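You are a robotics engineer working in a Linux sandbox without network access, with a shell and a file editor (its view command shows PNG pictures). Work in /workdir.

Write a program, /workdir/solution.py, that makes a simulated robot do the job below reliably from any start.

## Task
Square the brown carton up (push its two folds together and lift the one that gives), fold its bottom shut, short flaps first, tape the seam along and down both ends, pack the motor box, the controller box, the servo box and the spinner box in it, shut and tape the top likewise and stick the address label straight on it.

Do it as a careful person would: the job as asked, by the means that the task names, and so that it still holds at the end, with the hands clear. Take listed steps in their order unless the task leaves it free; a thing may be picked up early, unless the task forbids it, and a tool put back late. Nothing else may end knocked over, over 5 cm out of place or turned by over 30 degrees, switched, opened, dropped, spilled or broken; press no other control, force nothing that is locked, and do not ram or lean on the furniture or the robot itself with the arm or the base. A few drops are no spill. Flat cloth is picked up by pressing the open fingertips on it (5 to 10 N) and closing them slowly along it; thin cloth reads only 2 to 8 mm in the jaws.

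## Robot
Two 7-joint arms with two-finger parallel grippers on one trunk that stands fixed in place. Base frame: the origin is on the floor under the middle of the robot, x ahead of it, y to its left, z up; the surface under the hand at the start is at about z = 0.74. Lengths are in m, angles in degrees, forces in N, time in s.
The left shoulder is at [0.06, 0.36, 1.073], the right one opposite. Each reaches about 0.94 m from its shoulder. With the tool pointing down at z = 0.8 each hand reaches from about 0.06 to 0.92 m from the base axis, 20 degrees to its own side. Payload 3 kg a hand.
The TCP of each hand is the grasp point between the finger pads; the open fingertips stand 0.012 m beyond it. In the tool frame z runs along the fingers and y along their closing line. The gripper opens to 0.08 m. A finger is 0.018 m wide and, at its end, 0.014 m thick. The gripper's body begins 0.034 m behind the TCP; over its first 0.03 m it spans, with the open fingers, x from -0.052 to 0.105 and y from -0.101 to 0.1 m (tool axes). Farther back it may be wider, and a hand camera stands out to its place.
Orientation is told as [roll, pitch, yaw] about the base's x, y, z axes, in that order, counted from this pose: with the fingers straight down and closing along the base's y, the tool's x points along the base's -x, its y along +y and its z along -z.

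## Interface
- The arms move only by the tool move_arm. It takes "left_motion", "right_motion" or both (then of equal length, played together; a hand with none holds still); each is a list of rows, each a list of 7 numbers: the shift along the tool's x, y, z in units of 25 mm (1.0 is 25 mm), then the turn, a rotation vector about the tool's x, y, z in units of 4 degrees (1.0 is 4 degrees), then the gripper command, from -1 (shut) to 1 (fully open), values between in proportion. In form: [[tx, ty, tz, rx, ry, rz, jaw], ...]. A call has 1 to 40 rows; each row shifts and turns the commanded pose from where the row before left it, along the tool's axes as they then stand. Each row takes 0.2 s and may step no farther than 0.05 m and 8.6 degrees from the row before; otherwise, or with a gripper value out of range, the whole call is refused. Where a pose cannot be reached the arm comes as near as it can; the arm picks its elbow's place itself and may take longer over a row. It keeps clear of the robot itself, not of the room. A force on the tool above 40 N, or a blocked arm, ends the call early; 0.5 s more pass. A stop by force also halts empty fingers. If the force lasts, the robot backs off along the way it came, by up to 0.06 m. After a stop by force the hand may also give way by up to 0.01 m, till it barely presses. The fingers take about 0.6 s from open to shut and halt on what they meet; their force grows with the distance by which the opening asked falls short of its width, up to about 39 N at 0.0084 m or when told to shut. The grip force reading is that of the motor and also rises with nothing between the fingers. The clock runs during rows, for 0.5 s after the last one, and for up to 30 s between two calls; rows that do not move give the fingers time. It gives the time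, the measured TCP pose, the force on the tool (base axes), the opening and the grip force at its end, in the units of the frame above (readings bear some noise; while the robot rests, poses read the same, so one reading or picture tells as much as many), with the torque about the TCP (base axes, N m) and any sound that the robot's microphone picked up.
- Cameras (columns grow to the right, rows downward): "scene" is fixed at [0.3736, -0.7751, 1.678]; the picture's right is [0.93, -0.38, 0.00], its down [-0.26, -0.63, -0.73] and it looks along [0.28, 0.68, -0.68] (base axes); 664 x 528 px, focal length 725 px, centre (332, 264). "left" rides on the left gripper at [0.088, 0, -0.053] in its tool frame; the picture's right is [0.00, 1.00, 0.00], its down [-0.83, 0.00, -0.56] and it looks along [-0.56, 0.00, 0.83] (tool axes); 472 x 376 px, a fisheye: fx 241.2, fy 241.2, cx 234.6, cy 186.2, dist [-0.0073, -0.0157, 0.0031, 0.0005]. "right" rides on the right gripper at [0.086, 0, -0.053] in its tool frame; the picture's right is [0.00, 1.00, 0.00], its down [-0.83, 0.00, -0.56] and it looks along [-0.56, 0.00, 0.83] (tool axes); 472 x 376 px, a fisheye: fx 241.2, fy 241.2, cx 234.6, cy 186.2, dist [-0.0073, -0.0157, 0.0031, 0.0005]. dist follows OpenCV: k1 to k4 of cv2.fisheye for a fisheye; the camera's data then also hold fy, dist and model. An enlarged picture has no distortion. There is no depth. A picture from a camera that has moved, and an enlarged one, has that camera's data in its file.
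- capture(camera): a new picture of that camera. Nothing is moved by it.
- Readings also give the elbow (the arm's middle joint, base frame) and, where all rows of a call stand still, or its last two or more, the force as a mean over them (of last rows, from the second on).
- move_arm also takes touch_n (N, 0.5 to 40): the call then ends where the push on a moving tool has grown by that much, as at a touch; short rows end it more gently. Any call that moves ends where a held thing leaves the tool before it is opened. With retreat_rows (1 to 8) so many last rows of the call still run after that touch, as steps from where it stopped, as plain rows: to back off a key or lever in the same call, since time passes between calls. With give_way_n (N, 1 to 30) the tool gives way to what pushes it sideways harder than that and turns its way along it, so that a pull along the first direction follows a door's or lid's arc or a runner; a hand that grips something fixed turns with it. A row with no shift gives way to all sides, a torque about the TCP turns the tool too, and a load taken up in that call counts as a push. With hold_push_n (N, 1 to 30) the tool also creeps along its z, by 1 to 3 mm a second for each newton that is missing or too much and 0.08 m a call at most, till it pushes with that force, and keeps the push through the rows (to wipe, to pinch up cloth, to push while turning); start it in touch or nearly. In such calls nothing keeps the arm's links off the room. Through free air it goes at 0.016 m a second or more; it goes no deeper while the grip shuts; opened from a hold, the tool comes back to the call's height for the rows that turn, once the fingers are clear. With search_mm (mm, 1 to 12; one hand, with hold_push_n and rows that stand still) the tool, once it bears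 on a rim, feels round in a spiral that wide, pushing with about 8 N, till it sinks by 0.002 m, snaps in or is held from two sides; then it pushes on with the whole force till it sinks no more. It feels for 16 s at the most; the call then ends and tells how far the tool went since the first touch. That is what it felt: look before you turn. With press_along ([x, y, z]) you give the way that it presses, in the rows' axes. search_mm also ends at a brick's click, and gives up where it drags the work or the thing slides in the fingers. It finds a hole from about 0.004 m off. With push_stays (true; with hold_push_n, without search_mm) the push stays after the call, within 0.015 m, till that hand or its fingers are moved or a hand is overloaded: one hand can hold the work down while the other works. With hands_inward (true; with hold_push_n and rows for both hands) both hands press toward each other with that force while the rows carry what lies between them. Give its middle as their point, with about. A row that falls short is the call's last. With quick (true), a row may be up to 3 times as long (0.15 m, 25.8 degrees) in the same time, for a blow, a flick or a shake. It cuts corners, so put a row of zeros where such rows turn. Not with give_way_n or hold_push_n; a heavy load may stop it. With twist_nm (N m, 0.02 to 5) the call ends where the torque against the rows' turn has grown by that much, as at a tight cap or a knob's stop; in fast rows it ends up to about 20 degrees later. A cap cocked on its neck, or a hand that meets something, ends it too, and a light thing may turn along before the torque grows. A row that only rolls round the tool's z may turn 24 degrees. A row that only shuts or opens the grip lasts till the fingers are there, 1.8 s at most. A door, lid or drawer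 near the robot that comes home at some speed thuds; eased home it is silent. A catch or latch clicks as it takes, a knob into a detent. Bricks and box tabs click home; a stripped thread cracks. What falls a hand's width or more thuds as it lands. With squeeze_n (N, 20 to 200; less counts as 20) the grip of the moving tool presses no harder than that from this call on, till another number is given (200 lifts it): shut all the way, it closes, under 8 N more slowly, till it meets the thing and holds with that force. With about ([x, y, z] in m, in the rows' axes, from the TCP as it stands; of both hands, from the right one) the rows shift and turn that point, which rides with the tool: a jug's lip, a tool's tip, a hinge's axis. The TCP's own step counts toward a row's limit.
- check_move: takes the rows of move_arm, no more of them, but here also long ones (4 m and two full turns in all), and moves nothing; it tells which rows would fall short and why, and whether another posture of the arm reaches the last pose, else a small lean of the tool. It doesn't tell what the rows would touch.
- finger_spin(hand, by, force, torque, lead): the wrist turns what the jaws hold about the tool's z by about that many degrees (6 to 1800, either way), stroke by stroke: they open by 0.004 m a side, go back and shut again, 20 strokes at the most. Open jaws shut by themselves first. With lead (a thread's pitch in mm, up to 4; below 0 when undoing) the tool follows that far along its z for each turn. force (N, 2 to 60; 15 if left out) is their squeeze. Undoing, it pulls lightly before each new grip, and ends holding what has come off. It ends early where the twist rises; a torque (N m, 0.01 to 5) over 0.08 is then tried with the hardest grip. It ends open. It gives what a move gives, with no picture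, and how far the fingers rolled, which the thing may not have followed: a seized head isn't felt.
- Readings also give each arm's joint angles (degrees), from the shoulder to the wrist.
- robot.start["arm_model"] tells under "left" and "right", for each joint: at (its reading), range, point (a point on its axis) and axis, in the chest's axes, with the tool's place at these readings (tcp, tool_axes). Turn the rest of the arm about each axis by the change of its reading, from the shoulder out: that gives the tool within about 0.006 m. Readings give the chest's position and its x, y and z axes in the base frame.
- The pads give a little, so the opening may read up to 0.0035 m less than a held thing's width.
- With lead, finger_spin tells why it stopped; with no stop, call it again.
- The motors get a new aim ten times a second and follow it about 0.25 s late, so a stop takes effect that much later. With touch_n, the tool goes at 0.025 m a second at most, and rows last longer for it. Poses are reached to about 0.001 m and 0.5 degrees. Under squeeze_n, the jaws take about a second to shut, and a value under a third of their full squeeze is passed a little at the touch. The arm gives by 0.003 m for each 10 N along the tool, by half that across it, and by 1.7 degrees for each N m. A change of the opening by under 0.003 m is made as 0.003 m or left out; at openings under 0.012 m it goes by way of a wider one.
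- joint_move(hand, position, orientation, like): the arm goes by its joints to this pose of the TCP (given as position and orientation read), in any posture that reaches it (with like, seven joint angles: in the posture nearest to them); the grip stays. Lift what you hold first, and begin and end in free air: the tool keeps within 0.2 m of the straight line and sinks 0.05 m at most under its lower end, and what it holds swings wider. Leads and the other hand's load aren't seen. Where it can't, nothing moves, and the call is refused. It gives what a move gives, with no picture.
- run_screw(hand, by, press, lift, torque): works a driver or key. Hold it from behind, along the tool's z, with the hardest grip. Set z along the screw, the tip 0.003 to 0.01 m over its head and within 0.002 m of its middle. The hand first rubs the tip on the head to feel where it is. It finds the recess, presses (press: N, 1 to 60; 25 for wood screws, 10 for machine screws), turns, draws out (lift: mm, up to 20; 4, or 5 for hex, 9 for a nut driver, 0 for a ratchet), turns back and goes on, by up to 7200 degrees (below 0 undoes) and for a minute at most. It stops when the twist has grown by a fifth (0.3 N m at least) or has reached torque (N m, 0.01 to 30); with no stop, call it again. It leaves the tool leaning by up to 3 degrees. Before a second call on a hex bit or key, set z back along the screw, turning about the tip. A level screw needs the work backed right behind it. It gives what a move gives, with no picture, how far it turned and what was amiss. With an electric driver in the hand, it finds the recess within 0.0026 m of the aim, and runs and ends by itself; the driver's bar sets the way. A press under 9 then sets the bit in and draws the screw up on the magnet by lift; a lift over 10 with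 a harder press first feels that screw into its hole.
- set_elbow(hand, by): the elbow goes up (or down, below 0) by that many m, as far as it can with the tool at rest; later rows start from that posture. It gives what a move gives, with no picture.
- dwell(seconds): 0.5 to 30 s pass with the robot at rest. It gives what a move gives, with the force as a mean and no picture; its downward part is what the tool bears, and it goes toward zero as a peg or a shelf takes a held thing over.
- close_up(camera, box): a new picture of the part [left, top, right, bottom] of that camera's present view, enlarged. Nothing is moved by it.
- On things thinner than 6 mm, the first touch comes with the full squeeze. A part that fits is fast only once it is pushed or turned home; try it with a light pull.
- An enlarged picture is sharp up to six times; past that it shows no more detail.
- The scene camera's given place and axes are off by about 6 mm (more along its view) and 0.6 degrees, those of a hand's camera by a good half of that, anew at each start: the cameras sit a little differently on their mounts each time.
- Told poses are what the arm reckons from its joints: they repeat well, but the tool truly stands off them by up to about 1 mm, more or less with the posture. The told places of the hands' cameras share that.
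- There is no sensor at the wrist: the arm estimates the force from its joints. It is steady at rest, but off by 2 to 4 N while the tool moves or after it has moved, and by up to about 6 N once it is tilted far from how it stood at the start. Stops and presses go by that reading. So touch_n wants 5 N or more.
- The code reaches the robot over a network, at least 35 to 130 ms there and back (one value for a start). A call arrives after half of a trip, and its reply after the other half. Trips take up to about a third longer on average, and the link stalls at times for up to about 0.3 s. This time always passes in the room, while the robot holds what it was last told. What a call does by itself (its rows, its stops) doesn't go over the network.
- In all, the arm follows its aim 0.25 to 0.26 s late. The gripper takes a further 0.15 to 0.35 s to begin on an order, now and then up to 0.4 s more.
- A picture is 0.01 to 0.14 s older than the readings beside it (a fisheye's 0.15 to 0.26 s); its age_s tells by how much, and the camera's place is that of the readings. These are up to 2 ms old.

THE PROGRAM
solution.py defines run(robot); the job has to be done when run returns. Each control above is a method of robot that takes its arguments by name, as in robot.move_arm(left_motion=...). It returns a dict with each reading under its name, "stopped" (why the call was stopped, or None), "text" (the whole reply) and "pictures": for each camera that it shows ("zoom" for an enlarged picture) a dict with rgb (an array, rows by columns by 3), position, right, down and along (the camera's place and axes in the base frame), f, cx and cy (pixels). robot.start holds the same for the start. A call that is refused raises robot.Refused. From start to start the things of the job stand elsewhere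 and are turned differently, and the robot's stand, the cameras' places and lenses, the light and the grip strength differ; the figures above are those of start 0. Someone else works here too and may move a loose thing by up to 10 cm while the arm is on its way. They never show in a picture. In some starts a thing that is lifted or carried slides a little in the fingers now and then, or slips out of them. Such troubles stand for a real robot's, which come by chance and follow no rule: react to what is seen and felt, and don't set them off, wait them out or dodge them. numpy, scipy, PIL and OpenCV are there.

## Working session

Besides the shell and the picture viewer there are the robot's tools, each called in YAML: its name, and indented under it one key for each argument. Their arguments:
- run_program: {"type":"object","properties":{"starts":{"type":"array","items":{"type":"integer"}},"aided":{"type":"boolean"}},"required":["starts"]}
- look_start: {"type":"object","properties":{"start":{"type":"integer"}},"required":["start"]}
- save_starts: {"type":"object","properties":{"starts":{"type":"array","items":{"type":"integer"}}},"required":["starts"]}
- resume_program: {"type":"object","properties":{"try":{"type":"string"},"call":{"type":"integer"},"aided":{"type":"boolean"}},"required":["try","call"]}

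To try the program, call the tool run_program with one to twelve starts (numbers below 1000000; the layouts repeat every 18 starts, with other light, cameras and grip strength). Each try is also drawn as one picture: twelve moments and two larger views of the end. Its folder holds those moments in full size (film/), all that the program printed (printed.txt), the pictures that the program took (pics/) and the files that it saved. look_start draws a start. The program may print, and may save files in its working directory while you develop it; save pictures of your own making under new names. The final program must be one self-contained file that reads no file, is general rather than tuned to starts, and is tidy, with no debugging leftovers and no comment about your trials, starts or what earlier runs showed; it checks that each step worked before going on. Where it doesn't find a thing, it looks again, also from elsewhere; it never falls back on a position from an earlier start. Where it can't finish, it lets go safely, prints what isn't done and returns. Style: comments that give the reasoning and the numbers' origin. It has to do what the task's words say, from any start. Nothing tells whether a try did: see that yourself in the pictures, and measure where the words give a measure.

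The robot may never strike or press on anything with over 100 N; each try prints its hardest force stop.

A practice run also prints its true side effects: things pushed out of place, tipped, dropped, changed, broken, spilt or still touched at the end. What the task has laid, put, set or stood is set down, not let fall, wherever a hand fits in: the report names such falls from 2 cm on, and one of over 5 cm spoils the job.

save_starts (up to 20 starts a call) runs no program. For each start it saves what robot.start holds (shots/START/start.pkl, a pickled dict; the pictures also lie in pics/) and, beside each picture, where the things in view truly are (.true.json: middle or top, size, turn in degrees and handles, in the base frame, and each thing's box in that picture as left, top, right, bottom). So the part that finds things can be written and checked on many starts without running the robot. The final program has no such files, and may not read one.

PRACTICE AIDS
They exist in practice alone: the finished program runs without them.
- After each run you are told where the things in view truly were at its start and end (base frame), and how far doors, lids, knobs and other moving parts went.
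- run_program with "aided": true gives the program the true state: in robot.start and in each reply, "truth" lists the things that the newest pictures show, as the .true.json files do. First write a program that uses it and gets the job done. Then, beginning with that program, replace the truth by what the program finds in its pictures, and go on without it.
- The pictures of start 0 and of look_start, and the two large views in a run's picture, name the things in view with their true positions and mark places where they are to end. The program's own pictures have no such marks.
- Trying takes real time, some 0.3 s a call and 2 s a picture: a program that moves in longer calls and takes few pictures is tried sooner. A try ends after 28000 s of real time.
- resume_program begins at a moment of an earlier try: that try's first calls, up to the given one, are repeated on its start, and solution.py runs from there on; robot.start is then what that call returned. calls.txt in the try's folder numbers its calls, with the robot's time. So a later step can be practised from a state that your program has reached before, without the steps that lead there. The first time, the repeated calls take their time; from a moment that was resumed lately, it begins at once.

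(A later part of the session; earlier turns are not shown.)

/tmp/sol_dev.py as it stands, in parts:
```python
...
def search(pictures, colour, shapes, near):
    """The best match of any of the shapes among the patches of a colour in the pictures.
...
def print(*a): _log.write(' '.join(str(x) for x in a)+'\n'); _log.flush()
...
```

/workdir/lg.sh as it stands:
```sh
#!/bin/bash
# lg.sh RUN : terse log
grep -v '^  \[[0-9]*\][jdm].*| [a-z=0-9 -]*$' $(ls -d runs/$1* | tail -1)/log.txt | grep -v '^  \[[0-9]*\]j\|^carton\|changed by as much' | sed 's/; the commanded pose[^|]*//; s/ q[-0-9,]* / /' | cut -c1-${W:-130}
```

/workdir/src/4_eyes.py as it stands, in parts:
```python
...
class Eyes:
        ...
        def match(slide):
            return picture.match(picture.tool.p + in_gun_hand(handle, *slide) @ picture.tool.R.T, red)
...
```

```bash
cd /workdir && cat src/6_job.py
```

```text
# ======================================================================================
# The job
# ======================================================================================

# Where the flat carton can be squared and stood up, and where it can then be taped: there the
# right arm reaches past the far end, and still has room at the near end. The first is the best.
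SQUARING_SITES = [vec(*site) for site in product(
    (0.44, 0.42, 0.46, 0.48, 0.5), (-0.15, -0.13, -0.17, -0.11, -0.19, -0.09, -0.21, -0.07, -0.05, -0.03),
    (-90, -84, -96))]
TAPING_SITES = [vec(x, y, yaw) for x in (0.61, 0.6, 0.62, 0.59) for y, yaw in (
    (0.0, -2), (-0.01, -3), (0.01, -1), (-0.02, -5), (0.02, 0), (-0.03, -6), (0.03, 1), (-0.04, -8))]
ATTEMPTS = 10
ROOM = 0.012   # kept between a working hand and other things
# Nothing is slid over the table's near edge toward the robot's base.
NEAR_EDGE = upright_block(-0.33, 0, 0, (1, 2, 0.2))


# A thing in a hand: its name, its width between the jaws, and where it is to be put back: its
# place there and the hand's pose.
Held = namedtuple('Held', 'name width place grip')


def footprint(half_x, half_y, heights):
    """Points (as spheres of radius 0) that fill a rectangle, at each of the heights."""
    xs, ys = (np.linspace(-half, half, int(2 * half / 0.03) + 2) for half in (half_x, half_y))
    return vec(*product(xs, ys, heights, [0]))


STANDING_OUTLINE = footprint(OUTER_LONG, OUTER_WIDE, [TABLE + 0.01, TABLE + 0.07])


def spheres_at(place, spheres):
    return carried(spheres, Pose(vec(*place[:2], 0), turn(Z, place[2])))


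def circling(way):
    """The poses after the first of a way over the table, with small circles added where it turns.

    Two fingertips can turn a thing only while it slides, by about 25 degrees per circle of 8 mm."""
    poses = [pose for a, b in zip(way, way[1:]) for pose in between(a, b, steps_between(a, b, 0.04, 2.5))]
    turned = np.cumsum([np.linalg.norm(turn_between(a.R, b.R)) for a, b in zip(way[:1] + poses, poses)])
    if turned[-1] < 2:
        return poses
    # One circle per 18 degrees leaves a margin; the first and last half circles are spirals.
    phases = turned / turned[-1] * 360 * np.ceil(turned[-1] / 18)
    circled = []
    for a, b, first, last in zip(way[:1] + poses, poses, [0, *phases], phases):
        count = int((last - first) / 60) + 1
        for pose, phase in zip(between(a, b, count), np.linspace(first, last, count + 1)[1:]):
            radius = 0.008 * min(1, phase / 180, (phases[-1] - phase) / 180)
            circled.append(shifted(pose, radius * vec(cos(phase), sin(phase), 0)))
    return circled


def both(stroke, *arguments):
    return {hand: stroke(hand, *arguments) for hand in SIDE}


def opened_on(site):
    """The carton as it lies after being squared at a site: it springs back by a few degrees."""
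    return Carton(vec(*placed(middle_of_opened(5), site)[:2], site[2]), None, 5, (0, 0), (0, 0))


def middle_of_opened(shear):
    """Where the lying carton's middle is, about the middle that it had when flat."""
    return (HINGE - OUTER_LONG + OUTER_WIDE * sin(shear) - 0.002) * X


def roll_strokes(roll, carton):
    """Both hands' strokes for a roll, part by part. A lying carton is held by its short walls."""
    place = carton.place + vec(0, 0, 90 if carton.rim is None else 0)
    parts = zip(*[roll_stroke(hand, roll) for hand in SIDE])
    return [{hand: at(place, poses) for hand, poses in zip(SIDE, part)} for part in parts]


def joined(parts):
    return {hand: [pose for part in parts for pose in part[hand]] for hand in SIDE}


class Job:
    """The steps of the job. Each begins by looking, so that it can be tried again."""

    def __init__(self, robot):
        self.arms = Arms(robot)
        self.eyes = Eyes(self.arms)
        self.carton = None                 # the opened carton as last measured
        self.meant = None                  # and as the present step is to leave it
        self.reserved = np.empty((0, 4))   # spheres that the work at the chosen sites sweeps
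        self.site = None                   # where the carton is taped and packed,
        self.planned = []                  # and its blocks there
        self.held = {}                     # hand -> what it holds
        self.homes = {}                    # where things lay when they were first picked up
        self.label_side = None             # which way round the hand holds the label, if it does
        self.label = None                  # the label's place on the carton, once it is there
        self.tried = 0                     # how often the present step has failed

    # ---- looking round ----

    def survey(self):
        arms, eyes = self.arms, self.eyes
        pictures = eyes.sweep()
        eyes.find_wall(pictures[2])
        eyes.find_leaflet(pictures[1:3])
        for name in ('flat', 'gun', 'label', *BOXES):
            match, place = eyes.spot(name, pictures)
            if match > 0.5:
                eyes.enter(name, place)
        eyes.forget('unseen high')
        for hand, names in (('right', ['gun']), ('left', ['label', *BOXES])):
            arms.park(OTHER[hand])
            eyes.calibrate(hand, eyes.locate('flat', hand))
            for name in names:
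                eyes.locate(name, hand)
        eyes.forget('unseen')

    # ---- making room ----

    def boxes_in_way(self, spheres):
        return [name for name in BOXES
                if clearance([self.arms.room[name]], spheres[:, :3], spheres[:, 3]) < ROOM]

    def choose_site(self, sites, needs, workable):
        """Reserve the roomiest of the sites that the arms can work at.

        needs holds the spheres that the work sweeps, about the origin. Only boxes may lie there."""
        def gap(site):
            return self.arms.gap(spheres_at(site, needs), ('table', 'carton', *BOXES))

        def worth(site):
            return (min(gap(site), 2 * ROOM) - ROOM / 2 * len(self.boxes_in_way(spheres_at(site, needs)))
                    - 0.03 * np.linalg.norm((site - sites[0]) * vec(2, 1, 0.004)))
        for site in sorted(sites, key=worth, reverse=True)[:40]:
            # Where nothing roomier will do, the 25 mm by which spheres and blocks overstate are used up.
            if gap(site) > -0.025 and workable(site) > 0.25:
                self.reserved = spheres_at(site, needs)
                return site
        raise Trouble('there is no room to work on the carton')

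    def plan_slide(self, spheres, start, goals, name):
        """The shortest of some random ways over the table to any goal: a list of places, or None."""
        blocks = self.arms.blocks(('table', name)) + [NEAR_EDGE]
        random, ways = self.arms.random, []
        for attempt in range(600):
            goal = goals[random.integers(len(goals))].copy()
            goal[2] = start[2] + wrap(goal[2] - start[2])
            stops = start + (goal - start) * np.sort(random.uniform(0, 1, (2, 3)), 0)
            stops[:, :2] += random.normal(0, min(attempt * 0.002, 0.07), (2, 2))
            corners = [start, *(stops if attempt else []), goal]
            way = np.vstack([np.linspace(a, b, int(np.abs((b - a) / (0.015, 0.015, 4)).max()) + 2)[1:]
                             for a, b in zip(corners, corners[1:])])
            centres = np.array([placed(spheres[:, :3], place) for place in [start, *way]])
            gaps = clearance(blocks, centres, spheres[:, 3])
            travel = np.r_[0, np.linalg.norm(np.diff(centres, axis=0), axis=-1).mean(1).cumsum()]
            # Near a tight start or goal it is enough to draw away steadily.
            needed = np.minimum(gaps[0] + 0.1 * travel, max(gaps[-1], 0) + 0.1 * (travel[-1] - travel))
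            if (gaps > needed.clip(max=ROOM) - 0.002).all():
                ways.append((travel[-1], way))
            if len(ways) == 12 or (ways and len(goals) == 1 and attempt == 0):
                break
        return min(ways, key=lambda found: found[0])[1] if ways else None

    def reach_for_slide(self, name, outline, start, goals, grips):
        """Bring the handiest of the grips (hand, pose on the thing) over it, ready to slide it."""
        arms, options = self.arms, []
        for hand, grip in grips:
            stroke = at(start, [backed(grip, 0.09), grip])
            if arms.gap(arms.swept(hand, between(*stroke, 4)), ('table', name)) < ROOM / 2:
                continue
            way = self.plan_slide(np.vstack([outline, arms.swept(hand, [grip])]), start, goals, name)
            if way is not None:
                stroke += [at(place, [grip])[0] for place in way] + at(way[-1], [backed(grip, 0.09)])
                options.append((arms.choose(hand, stroke, [name], alone=True)[0], hand, stroke, way[-1]))
                if options[-1][0] > 0.6 - 0.04 * len(options):
                    break
        if not options:
            raise Hemmed(f'there is no free way to slide the {name}')
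        _, hand, stroke, goal = highest(options)
        if arms.choose(hand, stroke, [name])[0] < 0.5:
            arms.park(OTHER[hand])
        arms.begin(hand, stroke, [name])
        return hand, stroke, goal

    def drag(self, hand, stroke, force, **options):
        """Press the fingertips on a thing and take it along; the stroke begins and ends in the air."""
        arms = self.arms
        arms.go(hand, backed(stroke[1], 0.02))
        arms.go(hand, raised(stroke[1], 0.003), step=0.006)
        arms.press(hand, -Z, force, 0.02)
        depth = arms.aim[hand].p[2] - stroke[1].p[2]
        if arms.go(hand, *[raised(pose, depth) for pose in stroke[2:-1]], swing=4, **options):
            raise Trouble('what the hand slides has jammed')
        arms.go(hand, stroke[-1])

    def picks(self, name, place, ignore=()):
        """The ways to pick a box up as its slot requires: (gap to other things, stroke) for each."""
        slot, (width, length, height) = SLOTS[name], self.eyes.sizes[name]
        grip = box_pose(slot, TABLE, height, min((length if slot.lengthwise else width) + 0.02, OPEN))
        others = self.arms.blocks(('table', name, *ignore)) + self.planned
        picks = []
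        for quarter in range(4):
            if width == length or quarter % 2 == slot.lengthwise:
                stroke = at(place + vec(0, 0, 90 * quarter), [raised(grip, 0.08), grip, raised(grip, 0.15)])
                spheres = self.arms.swept('left', between(*stroke[1:], 5) + stroke[1:2])
                picks.append((clearance(others, spheres[:, :3], spheres[:, 3]), stroke))
        return picks

    def best_pick(self, name, place, ignore=()):
        """The handiest of those strokes, or None if the arm can make none of them."""
        merit, stroke = highest(
            (min(self.arms.choose('left', stroke, [name], alone=True)[0], gap / ROOM), stroke)
            for gap, stroke in self.picks(name, place, ignore))
        return stroke if merit > 0.2 else None

    def move_aside(self, name):
        """Slide a box to a spot on the left hand's side that is free and where it can be picked up."""
        arms, eyes = self.arms, self.eyes
        start = eyes.locate(name, 'left')
        width, length, height = eyes.sizes[name]
        outline = footprint(width / 2, length / 2, [TABLE + height / 2])

        def worth(spot):
            spheres = spheres_at(spot, outline)
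            to_work = sphere_gap(spheres[:, :3], spheres[:, 3], self.reserved[:, :3], self.reserved[:, 3])
            room = min(arms.gap(spheres, ('table', name)) - 0.015, to_work,
                       max(gap for gap, _ in self.picks(name, spot)) + 0.02)
            return min(room, 0.035) - 0.05 * np.linalg.norm(spot - start)
        spots = [vec(x, y, start[2]) for x, y in product(np.arange(0.37, 0.78, 0.025),
                                                         np.arange(0.12, 0.46, 0.025))]
        spots = sorted(spots, key=worth, reverse=True)[:6]
        # Pressed in the middle of its top, a box would tip rather than slide.
        behind = 0.018 * turn(Z, -start[2]) @ unit((start - spots[0]) * vec(1, 1, 0))
        top = (TABLE + height) * Z
        # Spread along the box the fingers also keep it from turning; shut, they fit in any way round.
        grips = [fingertips(top + behind * X, turn(Z, yaw) @ DOWN, length - 0.028) for yaw in (0, 180)]
        grips += [fingertips(top + behind + HALF_FINGER * sin(lean) * Z,
                             turn(Z, yaw - start[2]) @ turn(Y, -lean) @ DOWN, 0.0)
                  for lean in (0, 20, 35, 50) for yaw in (-90, 90, 0, -45, 45, -135, 135)]
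        hand, stroke, goal = self.reach_for_slide(name, outline, start, spots,
                                                  [('left', grip) for grip in grips])
        if not eyes.unmoved(hand, cuboid(arms.room[name]), BOXES[name].colour, 0.005):
            raise Trouble(f'the {name} has been moved')
        self.drag(hand, stroke, 6, step=0.005, touch_n=15)
        eyes.enter(name, goal)
        if np.linalg.norm((eyes.locate(name, hand) - goal)[:2]) > 0.02:
            raise Trouble(f'the {name} has not followed the hand')

    def topple(self, name):
        """Tip a box that has landed on a narrow face over its lower edge, toward the freer side."""
        arms, eyes = self.arms, self.eyes
        width, length, height = eyes.sizes[name]
        edge, options = vec(width / 2, 0, TABLE), []
        landing = footprint(height / 2, length / 2, [TABLE + width / 2]) + vec((width + height) / 2, 0, 0, 0)
        for way, yaw, lean in product((0, 180), (0, 180), (0, -20)):
            place = eyes.places[name] + vec(0, 0, way)
            grip = fingertips((TABLE + height + HALF_FINGER * sin(-lean)) * Z,
                              turn(Y, lean) @ turn(Z, yaw) @ DOWN, 0.02)
            # 10 degrees past its balance it falls by itself.
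            arc = [Pose(edge + turn(Y, angle) @ (grip.p - edge), turn(Y, angle) @ grip.R, grip.jaw)
                   for angle in np.linspace(0, heading(vec(height, width)) + 10, 5)]
            stroke = at(place, [backed(grip, 0.09), *arc, backed(arc[-1], 0.09)])
            gap = min(arms.gap(spheres_at(place, landing), ('table', name)),
                      arms.gap(arms.swept('left', stroke[:2]), ('table', name)),
                      arms.gap(arms.swept('left', stroke[2:-1]), (name,)))
            options.append((min(arms.choose('left', stroke, [name])[0], gap / ROOM), stroke, place))
        merit, stroke, place = highest(options)
        if merit < 0.1:
            return self.move_aside(name)
        arms.begin('left', stroke, [name])
        self.drag('left', stroke, 11, step=0.005)
        eyes.enter(name, vec(*spheres_at(place, landing).mean(0)[:2], place[2]))

    # ---- squaring the carton up ----

    def bring_flat(self):
        """Slide the flat carton to where both hands can work on it. Returns its place there."""
        arms, eyes = self.arms, self.eyes
        place = eyes.locate('flat', 'right')
        outline = footprint(*FLAT_HALF, [TABLE + 0.006])
< truncated lines 279-667 >
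...._replace(long=(90, 90))
        eyes.enter_carton(self.meant)

        def lead(way, slid=0.0, **options):
            arms.go('right', *gun_stroke(carton, way, slid), **options)

        def beyond(way, slid=0.0):
            """How far the hand stands from where the end of a way would put it."""
            return arms.aim['right'].p - gun_stroke(carton, way, slid)[-1].p
        lead(GUN_READY, step=0.02)
        if eyes.gun_slide():
            raise Trouble('the gun has slid in the fingers')
        lead(far_end, step=0.006)
        lead(GUN_FAR_EDGE, step=0.005)
        # The readings drift by a few N on the way, so the top gets three times the push needed.
        free = arms.force('right')
        arms.press('right', -Z, 12, 0.03)
        slid = beyond(GUN_TOP[:1])[2]
        print('slid', slid, free)  # DEV
        lead(GUN_TOP[1:2], slid, step=0.008)
        # The tape now holds the flaps, and the left hand gets out of the gun's way.
        arms.go('left', hold_both_flaps(carton, 0.04), hold_left_flap(carton, 0.05),
                hold_left_flap(carton, 0.015))
        arms.go('left', hold_left_flap(carton, 0), step=0.005)
        arms.press('left', -Z, 22, 0.02)
        arms.rub('right', (GUN_TOP[2][0] - GUN_TOP[1][0]) * ahead, 0.012, -Z, 12, free)
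        lead(GUN_NEAR_EDGE, slid, step=0.02)
        # Much over 6 N would shove the carton, or turn the level gun in a weak grip.
        free = arms.force('right')
        with suppress(Trouble):
            arms.press('right', ahead, 5, 0.016)
        arms.rub('right', -0.03 * Z, 0.004, ahead, 7, free)
        # The cut is made from where the roller has found the wall; 1 mm of that is the gun's give.
        wall = beyond([(NEAR_WALL, -0.043, 12)], slid) @ ahead - 0.001
        print('wall', wall, free)  # DEV
        arms.nudge('right', -0.008 * ahead)
        arms.settle('right')
        for x, up, angle in GUN_CUT:
            lead([(x + wall, up, angle)], slid, step=0.01, swing=3)
            # Should the gun meet the carton before its blade meets the tape, that tears as it leaves.
            if 'snap' in arms.reading['text'] or (free - arms.force('right')) @ ahead > 5:
                break
        lead([(x + wall - 0.015, up, angle)], slid, step=0.005)
        lead(GUN_AWAY, slid, step=0.012)
        arms.go('left', hold_left_flap(carton, 0.1), step=0.02)
        arms.park('left')
        self.put_back('right')

    # ---- packing ----

    def take_box(self, name):
        arms, eyes = self.arms, self.eyes
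        for look in range(4):
            place = eyes.locate(name, 'left')
            dropped, flat = name in self.homes and not look, eyes.sizes[name] == BOXES[name].size
            # Flat on the table a box matches to 0.97 or better; leaning on another, to about 0.9.
            if flat and (eyes.match > 0.94 or not dropped) and (stroke := self.best_pick(name, place)):
                break
            try:
                if dropped:
                    self.bring_back(name, arms.room[name])
                elif flat:
                    self.move_aside(name)
                else:
                    self.topple(name)
            except Hemmed:
                # It has got under a flap or close to a wall, so the carton has to give way.
                away = 0.08 * unit((self.carton.place - place) * vec(1, 1, 0))
                self.lead([self.carton.place + turn(Z, aside) @ away for aside in (0, 30, -30)])
                arms.park('right')
        else:
            raise Trouble(f'the fingers have no room round the {name}')
        body = cuboid(arms.room[name])
        self.grip('left', name, stroke, body, BOXES[name].colour,
                  width=eyes.sizes[name][SLOTS[name].lengthwise], squeeze=25, tolerance=0.004)
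        points = (body[:, ::6].reshape(-1, 3) - stroke[1].p) @ stroke[1].R
        arms.load['left'] = np.column_stack([points, np.full(len(points), 0.005)])
        self.lift('left', stroke[2])

    def bring_back(self, name, body):
        """Take a dropped box from wherever it has come to lie, and set it down where it was at first."""
        arms, home = self.arms, self.homes[name]
        width, _, height = 2 * body.half

        def handiest(middle, yaw, leans):
            options = []
            for way, lean in product((90, -90), leans):
                grip = Pose(middle, turn(Z, yaw + way) @ DOWN @ turn(Y, lean), width + 0.024)
                merit = (arms.choose('left', [grip], ['carton'])[0] - abs(lean) / 200
                         + min(arms.gap(arms.swept('left', [grip]), ['table']), 0) / ROOM)
                options.append((merit, grip, lean))
            return highest(options)[1:]
        self.eyes.forget(name)
        above = max(0.005, height / 2 - 0.018)
        grip, lean = handiest(body.centre + above * Z, heading(body.R[:, 0]), (0, 25, -25))
        # Taken leaning, it meets the table up to 8 mm sooner or later.
        down, _ = handiest(vec(*home[:2], TABLE + height / 2 + above - 0.008), home[2], [lean])
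        arms.begin('left', [backed(grip, 0.08), grip], ['carton'])
        arms.go('left', grip, step=0.004, touch_n=8)
        arms.jaws('left', 0, squeeze_n=25)
        self.held['left'] = Held(name, min(arms.width('left'), width), home, down)
        arms.load['left'] = vec([0, 0, 0, 0.05])
        self.lift('left', backed(grip, 0.1))
        self.put_back('left')

    def pack(self, name):
        arms, eyes, slot, colour = self.arms, self.eyes, SLOTS[name], BOXES[name].colour
        arms.park('right')
        # If it has slipped out of the fingers on its way, it may have fallen on a flap or in.
        if name in self.homes:
            picture = eyes.look('left', top_face(self.carton).mean((0, 1)), 0.2, 0.3)
            if body := on_flap(picture, self.carton, name):
                self.bring_back(name, body)
            elif shows_inside(picture, self.carton, colour):
                return eyes.forget(name)
        self.take_box(name)
        carton = self.carton
        foot = CARTON_FLOOR + (eyes.sizes[slot.below][2] if slot.below else 0)
        final = shifted(box_pose(slot, foot, eyes.sizes[name][2], 0), slot.y * Y)
        # It passes the rim 15 mm nearer the middle, where nothing is in its way yet.
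        outward = np.sign(slot.y) * Y
        stroke = at(carton.place, [shifted(final, (carton.rim + FLAP + 0.03 - foot) * Z - 0.015 * outward),
                                   shifted(final, (carton.rim - 0.01 - foot) * Z - 0.015 * outward),
                                   raised(final, carton.rim - 0.013 - foot), final])
        arms.begin('left', stroke, ['carton'])
        self.check_hold('left')
        arms.go('left', stroke[1], step=0.015)
        arms.go('left', stroke[2], step=0.005)
        # If it catches on the other stack, it has to keep closer to its wall.
        for closer in (0, 0.003, 0.006, 0.009):
            if closer:
                arms.nudge('left', 0.004 * Z)
                arms.nudge('left', 0.003 * turn(Z, carton.place[2]) @ outward)
            if self.lower('left', at(carton.place, [shifted(final, closer * outward)])[0]) < 0.012:
                break
        else:
            raise Trouble(f'the {name} does not go down to its place')
        arms.jaws('left', min(self.held['left'].width + 0.016, OPEN))
        self.released('left')
        arms.go('left', stroke[0]._replace(jaw=None), step=0.02)
        if not shows_inside(eyes.glance('left'), carton, colour):
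            raise Trouble(f'the {name} is not in the carton')

    def straighten(self):
        """Packing shifts the carton by a centimetre or so; any more is undone for the gun's sake."""
        self.look_at_carton()
        self.lead_to_site(0.025, 5)

    # ---- the label ----

    def peel_label(self):
        arms, eyes = self.arms, self.eyes
        arms.park('right')
        place = eyes.locate('label', 'left')
        options = []
        for side in (1, -1):
            approach, peel = (at(place, part) for part in peel_stroke(side))
            gap = arms.gap(arms.swept('left', approach), ('label', 'feeder'))
            merit = min(arms.choose('left', approach + peel, ['label'])[0], gap / ROOM,
                        arms.choose('left', sum(stick_stroke(self.carton, side), []), ['carton'])[0])
            options.append((merit, side, approach, peel))
        _, side, approach, peel = highest(options)
        arms.begin('left', approach + peel, ['label'])
        arms.go('left', *approach[1:3], step=0.02)
        arms.go('left', approach[3], step=0.005)
        # From here on the label counts as in the hand: its glue keeps it there whatever happens.
        self.label_side = side
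        arms.go('left', peel[0]._replace(jaw=0.012), step=0.003)
        arms.jaws('left', 0, squeeze_n=20)
        arms.go('left', peel[1], step=0.003)
        arms.go('left', *peel[2:], step=0.006)

    def stick_label(self):
        arms, eyes = self.arms, self.eyes
        if not self.label_side:
            self.peel_label()
        elif self.label_is_on():
            return
        # If it has come away from the carton again, it clings to the lower finger.
        arms.jaws('left', 0)
        down, free = stick_stroke(self.carton, self.label_side)
        arms.load['left'] = vec([0, 0, 0.035, 0.035], [0, 0, 0.065, 0.035])
        eyes.forget('label')
        arms.begin('left', down + free, ['carton'])
        arms.go('left', down[1], step=0.02)
        slid = eyes.label_in_hand(self.carton, self.label_side)
        if slid is not None:
            down, free = stick_stroke(self.carton, self.label_side, slid)
        elif self.tried:
            self.label_side, arms.load['left'] = None, np.empty((0, 4))
            raise Trouble('the label is not in the fingers')
        arms.go('left', *down[2:4], step=0.01)
        arms.go('left', *down[4:], step=0.005)
        arms.load['left'] = np.empty((0, 4))
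        arms.go('left', free[0])
        arms.wait(1)
        arms.go('left', free[1], step=0.004)
        arms.go('left', free[2], step=0.01)
        arms.park('right')
        if not self.label_is_on():
            raise Trouble('the label is not on the carton')

    def label_is_on(self):
        self.label = self.eyes.label_on(self.carton, vec(0, LABEL_ASIDE, 0))
        return self.label is not None

    def press_label(self):
        """Press each third of the label home, and see that it lies straight."""
        arms, carton = self.arms, self.carton
        if self.tried and not self.label_is_on():
            raise Trouble('the label is not on the carton')
        spots = at(carton.place, at(self.label, [fingertips(vec(x, 0, top_of(carton)), DOWN, 0.02)
                                                 for x in (0.03, 0, -0.03)]))
        arms.begin('left', [raised(spots[0], 0.06)] + spots, ['carton'])
        for spot in spots:
            arms.go('left', raised(spot, 0.015))
            arms.go('left', raised(spot, 0.003), step=0.006)
            arms.press('left', -Z, 9, 0.015)
            arms.nudge('left', 0.02 * Z, step=0.01)
        arms.nudge('left', 0.06 * Z)
        if not self.label_is_on():
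            raise Trouble('the label has come off')
        if abs(self.label[2]) > 5:
            print(f'The label lies askew by {abs(self.label[2]):.0f} degrees.')

    def hands_clear(self):
        for hand in SIDE:
            self.arms.park(hand)

    def steps(self):
        """The job in its order, as (what it is called, how it is done)."""
        return [('look round', self.survey),
                ('square the carton up', self.square_up),
                ('stand it up', self.stand_up),
                ("fold the bottom's short flaps", self.fold_short_flaps),
                ('turn it to the gun', self.bring_to_taping_site),
                ("fold the bottom's long flaps", self.fold_long_flaps),
                ('tape the bottom', self.tape),
                ('turn it over', self.turn_over),
                ('spread the top flaps', self.spread_long_flaps),
                *[(f'pack the {name}', lambda name=name: self.pack(name)) for name in SLOTS],
                ('set the packed carton straight', self.straighten),
                ("fold the top's short flaps", self.fold_short_flaps),
                ("fold the top's long flaps", self.fold_long_flaps),
                ('tape the top', self.tape),
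                ('put the gun in its place', self.tidy_gun),
                ('stick the label on', self.stick_label),
                ('press the label down', self.press_label),
                ('take the hands clear', self.hands_clear)]

    # ---- when a step goes wrong ----

    def back_off(self):
        """Lift both hands out of whatever they were at, and put back a box or the gun."""
        arms = self.arms
        arms.wait(1)   # fingers that have lost their load are still closing
        # The right hand first: tape may have to tear, while the left still holds the carton.
        for hand in ('right', 'left'):
            with suppress(Trouble):
                if hand in self.held:
                    self.check_hold(hand)
            # 0.98 m is a hand's length above the carton's open flaps; 0.1 m of free tape tears.
            rise = max(0.98 - arms.aim[hand].p[2], 0.13 if hand == 'right' and hand in self.held else 0)
            if rise > 0:
                with suppress(Trouble):
                    arms.nudge(hand, rise * Z, step=0.012)
        for hand in list(self.held):
            self.put_back(hand)

    def attempt(self, step):
        """Do a step. After any trouble, back off, see how the carton stands and begin it anew."""
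        for self.tried in range(ATTEMPTS):
            try:
                if self.tried:
                    self.back_off()
                    if self.carton:
                        self.look_at_carton()
                return step()
            except Trouble as trouble:
                print(f'Trouble: {trouble}.')
        raise Trouble(f'{ATTEMPTS} attempts have failed')

    def set_down(self):
        """What could not be put back is lowered from the resting hand till it bears, and left there."""
        for hand in list(self.held):
            pose = self.arms.aim[hand]
            self.lower(hand, raised(pose, TABLE + 0.025 - pose.p[2]))
            self.arms.jaws(hand, OPEN)
            self.released(hand)
            self.arms.go(hand, pose._replace(jaw=OPEN))

    def let_go(self):
        for action in (self.back_off, self.hands_clear, self.set_down):
            with suppress(Trouble):
                action()


def run(robot):
    job = Job(robot)
    steps = job.steps()
    for index, (what, step) in enumerate(steps):
        try:
            job.attempt(step)
        except Trouble as trouble:
            print(f'Cannot {what}: {trouble}. Not done:', '; '.join(name for name, _ in steps[index:]))
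            job.let_go()
            return
    print('The carton is packed, taped and labelled.')
```

```bash
cd /workdir && ./lg.sh 108_start64 | awk '/^== 18/{p=1} p' | head -70
```

```text
== 18 stick the label on (after call 784, t=1185.3, real 905)
spot label 0.85 [0.86  0.275 2.924] err 0.4,0.0,0.9
  [797]m L 821,273,836 F-1,0,-1 w12  |  label(862,276,823,y-88,t0)
  [798]m L 820,273,836 F-4,1,-2 w0  |  label(863,276,826,y-88,t3)
  [799]m L 816,273,846 F-1,0,-2 w0  |  label(858,275,830,y-88,t18)
  [800]m L 761,270,935 F-1,1,-2 w0  |  label(797,272,906,y-88,t41)
  [808]m L 607,4,931 F-0,2,-1 w0  |  label(634,3,893,y-93,t55)
fit_label [ 0.0022  0.0004 -0.1103  4.4597] 1.0 0.8976377952755905
  [813]m L 607,44,918 F-0,0,-3 w0  |  label(635,43,880,y-93,t55)
  [814]m L 576,45,864 F2,1,2 w0  | C=606,-73,790,y177,t90 motor(608,35,763,y-3,t0) controller(610,31,794,y177,t0) label(616,43,851
  [815]m L 581,44,868 F-0,-0,-0 w14  | C=607,-73,790,y177,t90 label@l(-0,-18,38)
  [816]d  |  label(619,43,851,y-93,t15)
  [817]m L 560,46,871 F-0,0,-1 w14  |  label(599,44,852,y-94,t16)
  [818]m L 531,47,908 F-0,-1,-1 w14  | kt=90 label(560,44,871,y-97,t44)
  [826]d  |  label(646,60,961,y179,t87)
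fit_label [0.0069 0.0277 0.2131] 0.020774776976658926 0.13894324853228962
label_on None ([0.646, 0.06, 0.961], 179.0, 87)
Trouble: the label is not on the carton.
  [831]d  |  label(514,149,1037,y90,t98)
  [835]d  |  label(512,154,1036,y90,t95)
fit_label [0.0053 0.0459 0.7428] 0.07414300294170618 0.15369649805447472
label_on None ([0.628, 0.073, 0.966], 117.0, 78)
  [841]m L 654,56,1008 F2,2,-3 w0  |  label(613,54,974,y174,t86)
  [848]m L 607,4,931 F-1,0,-1 w0  |  label(630,-30,896,y-121,t55)
fit_label [-0.0074 -0.0058 -1.0109  4.9183] 0.672611959616878 0.17631917631917632
Trouble: the label is not in the fingers.
  [856]m L 607,4,980 F-1,1,-2 w0  |  label(630,-30,946,y-121,t54)
spot label 0.00  
spot label 0.00  
spot label 0.00  
spot label 0.00  
spot label 0.00  
spot label 0.00  
Trouble: the label is not to be found.
spot label 0.00  
spot label 0.00  
spot label 0.00  
spot label 0.00  
spot label 0.00  
spot label 0.00  
Trouble: the label is not to be found.
spot label 0.00  
spot label 0.00  
spot label 0.00  
spot label 0.00  
spot label 0.00  
spot label 0.00  
Trouble: the label is not to be found.
spot label 0.00  
spot label 0.00  
spot label 0.00  
spot label 0.00  
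spot label 0.00  
spot label 0.00  
Trouble: the label is not to be found.
spot label 0.00  
spot label 0.00  
spot label 0.00  
spot label 0.00  
spot label 0.00  
spot label 0.00  
Trouble: the label is not to be found.
spot label 0.00  
spot label 0.00  
spot label 0.00  
spot label 0.00  
spot label 0.00  
spot label 0.00  
Trouble: the label is not to be found.
spot label 0.00  
```

```bash
cd /workdir && for s in 70 73 68 66; do echo "## $s"; W=200 ./lg.sh 108_start$s | awk '/^== 18/{p=1} /^== 20/{p=0} p' | head -42; done
```

```text
## 70
== 18 stick the label on (after call 660, t=1072.2, real 814)
spot label 0.97 [ 0.934  0.237 24.972] err -0.4,-1.0,-0.0
  [676]m L 898,221,835 F1,-1,-1 w12  |  label(939,240,822,y-65,t9)
  [677]m L 898,220,836 F1,-0,-2 w0  |  label(939,240,825,y-65,t3)
  [678]m L 894,218,846 F1,-1,-2 w0  |  label(934,237,830,y-65,t17)
  [679]m L 844,195,935 F0,-1,-2 w0  |  label(878,211,904,y-65,t42)
  [683]m L 615,-33,931 F0,0,0 w0  |  label(644,-37,892,y-98,t55)
fit_label [ 0.0045  0.0009 -0.4544  4.6135] 1.0 0.9006622516556292
  [688]m L 617,6,920 F1,-1,-0 w0  |  label(646,2,880,y-98,t56)
  [689]m L 585,10,866 F0,-1,1 w0  | C=608,-110,790,y173,t90 label(627,5,851,y-97,t1)
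  [690]m L 590,10,870 F-1,-0,-0 w14  |  label@l(-0,-20,41)
  [691]d  |  label(631,5,851,y-97,t15)
  [692]m L 572,12,872 F1,-1,-1 w14  |  label(612,7,852,y-98,t16)
  [693]m L 542,16,910 F0,-2,-3 w14  |  label(571,13,871,y-98,t45)
  [701]d  |  label(657,22,959,y179,t86)
fit_label [ 0.0042  0.0265 -0.8914] 0.015236755743084857 0.09864603481624758
label_on None ([0.657, 0.022, 0.959], 179.0, 86)
Trouble: the label is not on the carton.
  [706]d  |  label(520,100,1040,y89,t95)
fit_label [ 0.0034  0.0256 -0.102 ] 0.023540379909101503 0.10982658959537572
label_on None ([0.651, 0.022, 0.959], 179.0, 86)
  [716]m L 666,19,1007 F1,0,0 w0  |  label(652,15,960,y179,t86)
  [723]m L 614,-33,931 F-0,-0,-1 w0  |  label(643,-39,891,y-100,t55)
fit_label [ 0.0048  0.0001 -3.2093  4.612 ] 1.0 0.901595744680851
  [730]m L 616,6,920 F-0,-1,-1 w0  |  label(645,3,880,y-98,t55)
  [731]m L 585,10,866 F-0,-2,1 w0  | ft=90 label(628,6,851,y-97,t0)
  [732]m L 590,10,870 F1,-1,-1 w14  | C=611,-110,790,y173,t90 label@l(1,-18,39)
  [733]d  |  label(629,6,851,y-97,t2)
  [734]m L 570,12,872 F0,-1,-0 w14  | C=607,-108,790,y174,t90 motor(616,-3,762,y-6,t0) controller(616,-5,793,y-6,t0) servo(607,-82,758,y84,t0) spinner(607,-81,793,y-5,t0) label(618,8,840,y-96,t1)
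fit_label [-0.0022  0.0405  1.664 ] 1.0 1.0
label_on [-0.0022  0.0405  1.664 ] ([0.618, 0.008, 0.84], -96.0, 1)
== 19 press the label down (after call 744, t=1208.1, real 917)
fit_label [-0.0023  0.0405  1.6821] 1.0 1.0
label_on [-0.0023  0.0405  1.6821] ([0.618, 0.008, 0.84], -96.0, 0)
## 73
== 18 stick the label on (after call 735, t=1149.5, real 872)
spot label 0.97 [ 0.869  0.296 30.977] err 1.6,-0.1,-0.0
  [748]m L 835,276,835 F-0,0,-1 w12  |  label(869,297,823,y-59,t0)
  [749]m L 836,276,835 F-2,-0,-2 w0  |  label(871,299,826,y-59,t6)
  [750]m L 831,272,846 F0,0,-1 w0  |  label(865,295,831,y-59,t19)
  [751]m L 784,245,935 F0,1,-0 w0  |  label(813,265,907,y-60,t41)
  [755]m L 597,2,932 F-1,-0,-0 w0  |  label(623,6,895,y-89,t55)
fit_label [0.0003 0.0028 0.3605 4.6066] 0.9979027163613392 0.8972081218274112
  [760]m L 596,40,916 F-1,-0,2 w0  |  label(622,43,880,y-89,t56)
  [761]m L 564,39,863 F-2,1,4 w0  |  label(604,43,851,y-89,t0)
  [762]m L 569,39,867 F-3,-0,-2 w14  |  label@l(3,19,36)
  [763]d  |  label(607,43,851,y-88,t15)
  [764]m L 550,39,870 F0,0,-1 w14  |  label(588,42,852,y-89,t16)
  [765]m L 519,38,907 F0,-1,-1 w14  |  label(546,41,871,y-89,t44)
fit_label [0.0033 0.053  1.6682] 0.017186203626881592 0.08494208494208494
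label_on None ([0.633, 0.044, 0.962], 0.0, 94)
Trouble: the label is not on the carton.
  [773]d  |  label(634,48,961,y-1,t90)
fit_label [0.0001 0.0401 0.0254] 0.02801570306923626 0.048355899419729204
label_on None ([0.631, 0.045, 0.963], -1.0, 93)
  [786]m L 642,54,1007 F-1,-2,-0 w0  |  label(632,52,962,y-1,t94)
  [790]m L 598,3,931 F-0,1,1 w0  |  label(625,2,894,y-92,t55)
fit_label [ 0.0013  0.0013 -4.4662  4.6449] 0.9996963485918166 0.9006369426751593
  [797]m L 596,40,916 F1,1,2 w0  |  label(623,44,878,y-89,t55)
  [798]m L 564,40,864 F-0,0,6 w0  |  label(605,43,851,y-88,t0)
  [799]m L 570,40,867 F-3,-0,0 w14  | C=604,-75,790,y-179,t90 motor(602,34,763,y-178,t0) controller(602,29,794,y1,t0) servo(605,-49,759,y91,t0) spinner(603,-45,794,y1,t0) label@l(-1,18,35)
  [800]d  |  label(606,43,851,y-89,t5)
  [801]m L 550,39,869 F-2,-0,1 w14  | ft=90 C=604,-74,790,y-179,t90 label(603,43,840,y-88,t0)
fit_label [0.0048 0.0412 0.4724] 1.0 1.0
label_on [0.0048 0.0412 0.4724] ([0.603, 0.043, 0.84], -88.0, 0)
== 19 press the label down (after call 809, t=1261.6, real 1633)
fit_label [0.005  0.0411 0.4348] 1.0 1.0
label_on [0.005  0.0411 0.4348] ([0.603, 0.043, 0.84], -88.0, 0)
## 68
== 18 stick the label on (after call 604, t=970.0, real 759)
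spot label 0.85 [ 0.823  0.369 -9.427] err 0.5,1.0,0.6
  [618]m L 785,376,836 F-0,0,-1 w12  |  label(823,367,824,y-100,t12)
  [619]m L 784,376,836 F-1,0,-0 w0  |  label(824,368,827,y-100,t11)
  [620]m L 779,377,846 F-1,1,-0 w0  |  label(818,368,832,y-100,t20)
  [621]m L 725,386,934 F0,-2,-0 w0  |  label(757,379,908,y-100,t41)
  [629]m L 588,10,930 F0,1,1 w1  |  label(612,7,896,y-94,t56)
fit_label [-0.0015 -0.0017 -0.8559  4.7264] 1.0 0.8376288659793815
  [634]m L 592,52,914 F-1,1,1 w0  |  label(616,49,880,y-94,t56)
  [635]m L 560,54,860 F0,2,2 w0  | C=585,-68,790,y177,t90 label(597,51,851,y-93,t0)
  [636]m L 565,54,865 F-0,2,-1 w14  | C=586,-67,790,y177,t90 spinner(587,-41,794,y-93,t0) label@l(1,-16,31)
  [637]d  |  label(597,51,851,y-93,t1)
  [638]m L 546,55,867 F-0,1,1 w14  | C=583,-66,790,y178,t90 motor(588,42,763,y178,t0) controller(588,37,794,y178,t0) servo(584,-40,759,y88,t0) label(589,53,848,y-93,t11)
  [639]m L 516,56,905 F-0,1,-0 w14  |  label(588,53,840,y-93,t1)
fit_label [-0.0033  0.0448  0.7815] 0.9989610707083053 1.0
label_on [-0.0033  0.0448  0.7815] ([0.588, 0.053, 0.84], -93.0, 1)
== 19 press the label down (after call 648, t=1049.5, real 816)
fit_label [-0.0031  0.0447  0.7176] 0.9996359002366648 1.0
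label_on [-0.0031  0.0447  0.7176] ([0.588, 0.053, 0.84], -93.0, 1)
## 66
== 18 stick the label on (after call 656, t=1009.6, real 791)
spot label 0.96 [ 0.893  0.254 15.843] err -2.8,0.1,-0.2
  [675]m L 856,244,835 F1,1,0 w12  |  label(897,254,822,y-74,t0)
  [676]m L 856,244,835 F-1,1,2 w0  |  label(899,255,825,y-74,t2)
  [677]m L 851,242,846 F2,2,-0 w1  |  label(893,253,830,y-74,t17)
  [678]m L 798,227,935 F2,1,-0 w1  |  label(834,236,905,y-74,t41)
  [683]m L 592,-23,930 F0,1,1 w1  |  label(620,-29,891,y-97,t56)
fit_label [ 0.0042 -0.0022 -0.3237  4.4277] 1.0 0.9004037685060565
  [688]m L 594,19,919 F1,1,2 w1  |  label(622,13,879,y-97,t56)
  [689]m L 562,24,865 F3,0,2 w1  | rt=97 C=585,-99,790,y174,t90 label(604,16,851,y-97,t1)
  [690]m L 567,22,869 F0,1,1 w14  | C=586,-99,790,y174,t90 label@l(-2,17,38)
  [691]d  |  label(604,16,851,y-97,t1)
  [692]m L 548,24,871 F3,-0,1 w14  |  label(599,16,840,y-97,t1)
fit_label [-0.0003  0.0401 -0.4842] 0.999483204134367 1.0
label_on [-0.0003  0.0401 -0.4842] ([0.599, 0.016, 0.84], -97.0, 1)
== 19 press the label down (after call 701, t=1087.0, real 849)
fit_label [-0.0004  0.0405 -0.3873] 0.999942713107241 1.0
label_on [-0.0004  0.0405 -0.3873] ([0.599, 0.016, 0.84], -97.0, 1)
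```

```bash
cd /workdir && grep -n "label\|LABEL" src/1_geometry.py src/3_sight.py | head -20; sed -n '/^# ---- the label/,$p' src/5_strokes.py | head -80; grep -n "def .*label" src/*.py
```

```text
src/1_geometry.py:1:"""Square up a flat carton, tape its bottom, pack four boxes, tape its top and label it.
src/4_eyes.py:190:def label_axes(pose, side):
src/4_eyes.py:195:def fit_label(picture, carton, shape, guess, spread):
src/4_eyes.py:403:    def spot_label(self, pictures, near):
src/4_eyes.py:585:    def label_in_hand(self, carton, side):
src/4_eyes.py:601:    def label_on(self, carton, expected):
src/5_strokes.py:248:def label_pose(x, y, z, pitch, side, jaw):
src/6_job.py:817:    def peel_label(self):
src/6_job.py:839:    def stick_label(self):
src/6_job.py:869:    def label_is_on(self):
src/6_job.py:873:    def press_label(self):
```

```bash
cd /workdir && sed -n '232,290p' src/5_strokes.py; sed -n '185,222p;583,607p' src/4_eyes.py
```

```text
Slot = namedtuple('Slot', 'y below lengthwise offset depth')
SLOTS = {'motor box': Slot(0.031, None, False, 0.029, 0.006),
         'controller box': Slot(0.029, 'motor box', False, 0.028, 0.006),
         'servo box': Slot(-0.0525, None, True, -0.014, 0.0),
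         'spinner box': Slot(-0.051, 'servo box', False, -0.005, 0.006)}
CARTON_FLOOR = TABLE + BOARD


def box_pose(slot, foot, height, jaw):
    """The hand on a box that stands at the origin, with the jaws along x.

    It leans by 15 degrees, which keeps its camera above the carton's rim."""
    return Pose(vec(0, -slot.offset, foot + height - slot.depth),
                frame(vec(0, -sin(15), -cos(15)), -Y), jaw)


def label_pose(x, y, z, pitch, side, jaw):
    """Fingertips at a place, one above the other, pointing along +x and down by pitch."""
    return fingertips(vec(x, y, z), frame(vec(cos(pitch), 0, -sin(pitch)), side * Y), jaw)


def peel_stroke(side):
    """Come round the label's free edge; pinch it, bent up in line with the jaws; peel it up.

    The jaws' plane passes 4 mm above the feeder's hard lip, so the pinch lifts the label off it."""
    x, z = -0.029, LABEL_Z + 0.0135
    return ([label_pose(x + dx, 0, z + dz, 35, side, 0.03)
             for dx, dz in ((-0.05, 0.13), (-0.04, -0.005), (-0.02, -0.009), (0, -0.008))],
            [label_pose(x + dx, 0, z + dz, 35, side, 0)
             for dx, dz in ((0, 0), (-0.005, 0.01), (-0.02, 0.035), (-0.06, 0.1))])


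LABEL_ASIDE = 0.04   # the leaflet shows the label on one long flap, lengthwise and centred


def stick_stroke(carton, side, slid=(0, 0, 0)):
    """Swing the label down about its far end; free the fingers from it and leave.

    The hand makes up for how the label has slid in it."""
    def about_end(angle, radius=0.072):
        return label_pose(LABEL_LENGTH / 2 - radius * cos(angle), LABEL_ASIDE,
                          top_of(carton) + radius * sin(angle), 50, side, 0)
    # It first waits above the seam, where the other hand's camera sees card all round it.
    down = [*[shifted(about_end(57), vec(0, y, z))
              for y, z in ((-LABEL_ASIDE, 0.09), (-LABEL_ASIDE, 0.02), (0, 0.02), (0, 0.005))],
            *map(about_end, (57, 48, 40, 30, 20, 12, 9))]
    # The upper finger lifts off while the lower one, on the glue, stays and then slides back.
    opened = shifted(down[-1], 0.007 * vec(sin(50), 0, cos(50)), 0.014)
    free = [opened, shifted(opened, vec(-0.02, 0, 0.002)), shifted(opened, vec(-0.05, 0, 0.04))]

    def made_up(pose):
        axes = label_axes(pose, side)
        back = axes.R @ turn(Z, -slid[2]) @ axes.R.T
        # Slid inward by more than 3 mm, it must not bring the fingers down on the carton.
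        shift = axes.R @ vec(max(slid[0], -0.003), slid[1], 0)
        return Pose(axes.p + back @ (pose.p - axes.p - shift), back @ pose.R, pose.jaw)
    return [at(carton.place, map(made_up, part)) for part in (down, free)]


def in_gun_hand(points, slid=0.0, droop=0.0):
    """Points of the gun in the tool frame, once it has slid out along its handle and its nose has sunk."""
    return (points + slid * X - GUN_GRIP.p) @ turn(Y, droop).T @ GUN_GRIP.R


def label_axes(pose, side):
    """At the fingertips that hold the label: x along it, z out of its printed face."""
    return Pose(pose.p + TIP * pose.R[:, 2], pose.R @ vec([0, side, 0], [0, 0, side], [1, 0, 0]))


def fit_label(picture, carton, shape, guess, spread):
    """Fit the label as a pale patch before the carton's top; None if it is not there."""
    top = picture.draw(top_face(carton))
    brown = np.median(picture.saturation[top & picture.seen])
    pale = picture.mask(top & picture.seen & (picture.saturation < brown / 2), 0.24)
    found = fit(guess, spread, [(picture, pale, shape)])
    print('fit_label', found, picture.cover(shape(found), pale), picture.agreement(shape(found), pale))  # DEV
    seen = picture.cover(shape(found), pale) > 0.85 and picture.agreement(shape(found), pale) > 0.6
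    return found if seen else None


class Eyes:
    """Aims the hand cameras, finds the things and enters them in the arms' room."""

    def __init__(self, arms):
        self.arms = arms
        self.mount = {hand: np.zeros(6) for hand in SIDE}
        self.white, self.first = {}, {}
        for hand in SIDE:
            data = arms.robot.start['pictures'][hand]
            self.white[hand] = table_colour(data['rgb'])
            self.first[hand] = self.picture(hand, data)
        self.views = []    # the latest two pictures of the opened carton
        self.places = {}   # name -> (x, y, yaw) as last seen
        self.sizes = {name: box.size for name, box in BOXES.items()}   # as each now lies
        self.match = 0.0                   # how well the latest close look matched its thing
        self.gun = 'lying'                 # its attitude
        self.doubted = vec(0, 0, 0)        # the middle of what a glance last took for moved
    # ---- the label, off its feeder ----

    def label_in_hand(self, carton, side):
        """How the label, which the left hand holds above the carton, has slid in the fingers.

        Returns its shift and turn (x, y, yaw) in its own axes, or None if it is not there."""
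        axes = label_axes(self.arms.pose('left'), side)

        def shape(x):
            # It droops by x[3], some 5 degrees.
            return axes.p + placed(LABEL + vec(LABEL_HELD, 0, -LABEL_Z), x) @ (axes.R @ turn(Y, x[3])).T
        guess = vec(0, 0, 0, 5)
        middle, ahead = shape(guess).mean((0, 1)), turn(Z, carton.place[2]) @ X
        self.aim('right', middle, [turn(Z, -aside) @ ahead * far + high * Z
                                   for aside in (25, 0, 45) for far, high in ((0.14, 0.22), (0.12, 0.25))])
        found = fit_label(self.zoom('right', middle, 0.08), carton, shape, guess, (0.01, 0.01, 10, 3))
        return None if found is None else found[:3]

    def label_on(self, carton, expected):
        """The label's place on the carton's top, in the carton's axes; None if it is not there."""
        def shape(x):
            return placed(placed(LABEL + (top_of(carton) - LABEL_Z) * Z, x), carton.place)
        picture = self.look('left', shape(expected).mean((0, 1)), 0.11, 0.24)
        return fit_label(picture, carton, shape, expected, (0.02, 0.02, 10))
```

```bash
cd /workdir && cat > t18.py <<'E'
import glob,re,sys
for d in sorted(glob.glob('runs/*')):
    try: L=open(d+'/log.txt').read().split('\n')
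    except: continue
    on=False;out=[]
    for i,l in enumerate(L):
        if l.startswith('== '): on=l.startswith('== 18')
        if not on: continue
        m=re.match(r'fit_label \[ *(\S+) +(\S+) +(\S+) +(\S+) *\] ',l)
        if m and len(l.split(']')[0].split())>=5:
            # find the last w0 row before w14
            for j in range(i+1,min(i+14,len(L))):
                if re.search(r'\]m L .* w1[345]\b',L[j]):
                    p=re.search(r'L (\S+) .*?F(\S+)',L[j-1]); t=re.search(r'label\((\S+?)\)',L[j+1]); t0=re.search(r'label\((\S+?)\)',L[j-1])
                    out.append(f"slid{float(m[1])*1000:.1f} z{p[1].split(',')[2]} F{p[2]} {t0 and t0[1].split(',')[2]}/{t0 and t0[1].split(',')[-1]}->{t and t[1].split(',')[-1]}");break
        if 'Trouble' in l and len(out)<6: out.append('FAIL' if 'not on the carton' in l else l[9:30])
    if out and int(d[5:8])>=80: print(d[5:],' | '.join(out))
E
python3 t18.py
```

```text
081_start0 slid-2.7 z862 F1,-2,3 852/t1->t15 | FAIL | slid-2.4 z864 F1,-4,5 853/t1->t4
081_start10 slid0.9 z863 F3,-1,4 851/t0->t19
081_start14 slid4.4 z864 F3,-2,2 851/t1->t1
081_start15 slid5.5 z867 F1,-0,2 852/t2->t8
081_start16 slid4.4 z866 F0,-1,2 851/t1->t18
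081_start17 slid1.8 z864 F-0,-1,4 851/t0->t1
081_start7 slid3.5 z865 F4,-1,3 851/t0->t1
081_start8 slid0.4 z862 F-1,-2,-0 851/t1->t20
090_start18 slid0.5 z864 F5,-2,-1 851/t0->t0
090_start19 slid0.6 z863 F2,-0,5 851/t0->t1
090_start20 slid3.3 z865 F2,-1,2 851/t1->t6
090_start21 slid-4.1 z860 F0,3,0 851/t0->t20
090_start22 slid0.7 z863 F-0,-2,3 851/t0->t0
090_start23 slid1.8 z864 F3,-1,0 851/t0->t15 | FAIL | slid3.9 z865 F2,-0,2 852/t1->t1
090_start29 slid2.1 z864 F-1,-2,1 851/t0->t20
090_start30 slid-4.8 z860 F-1,1,3 852/t2->t2
090_start31 slid2.9 z865 F-0,2,4 851/t1->t1
096_start41 slid4.0 z866 F2,-1,3 851/t0->t1
096_start42 slid1.8 z864 F3,-0,5 851/t0->t20
096_start44 slid-1.9 z862 F0,-0,5 851/t1->t3
096_start45 slid-1.2 z862 F1,-1,4 851/t0->t1
096_start46 slid-4.5 z860 F-1,0,0 852/t2->t2
096_start51 stopped (left hand):  | the label is not in t | the label is not to b | the label is not to b | the label is not to b | the label is not to b
096_start52 slid3.9 z866 F0,2,-1 851/t0->t20
096_start53 slid-1.3 z862 F-1,2,4 851/t0->t14 | FAIL | slid0.1 z863 F2,1,4 851/t0->t14 | FAIL | slid2.6 z865 F-0,-2,5 851/t0->t0
105_start56 slid-4.8 z862 F4,2,3 852/t1->t19
105_start57 slid-1.4 z862 F1,-7,6 851/t1->t1
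105_start58 slid4.9 z865 F-2,2,3 851/t0->t5
105_start59 slid2.7 z863 F1,0,4 851/t1->t4
105_start60 slid3.8 z865 F2,1,2 851/t1->t1
105_start61 slid3.6 z865 F2,2,3 851/t2->t19
105_start62 slid-4.0 z860 F0,1,3 851/t1->t19
105_start63 slid0.5 z864 F1,-2,0 851/t1->t1
108_start64 slid2.2 z864 F2,1,2 851/t1->t15 | FAIL | the label is not in t | the label is not to b | the label is not to b | the label is not to b
108_start65 slid-0.7 z862 F1,-0,5 851/t0->t16
108_start66 slid4.2 z865 F3,0,2 851/t1->t1
108_start67 slid3.0 z865 F2,-2,4 851/t2->t1
108_start68 slid-1.5 z860 F0,2,2 851/t0->t1
108_start70 slid4.5 z866 F0,-1,1 851/t1->t15 | FAIL | slid4.8 z866 F-0,-2,1 851/t0->t2
108_start71 slid1.3 z863 F2,3,3 851/t1->t1
108_start72 slid1.5 z864 F-0,2,4 851/t1->t3
108_start73 slid0.3 z863 F-2,1,4 851/t0->t15 | FAIL | slid1.3 z864 F-0,0,6 851/t0->t5
```

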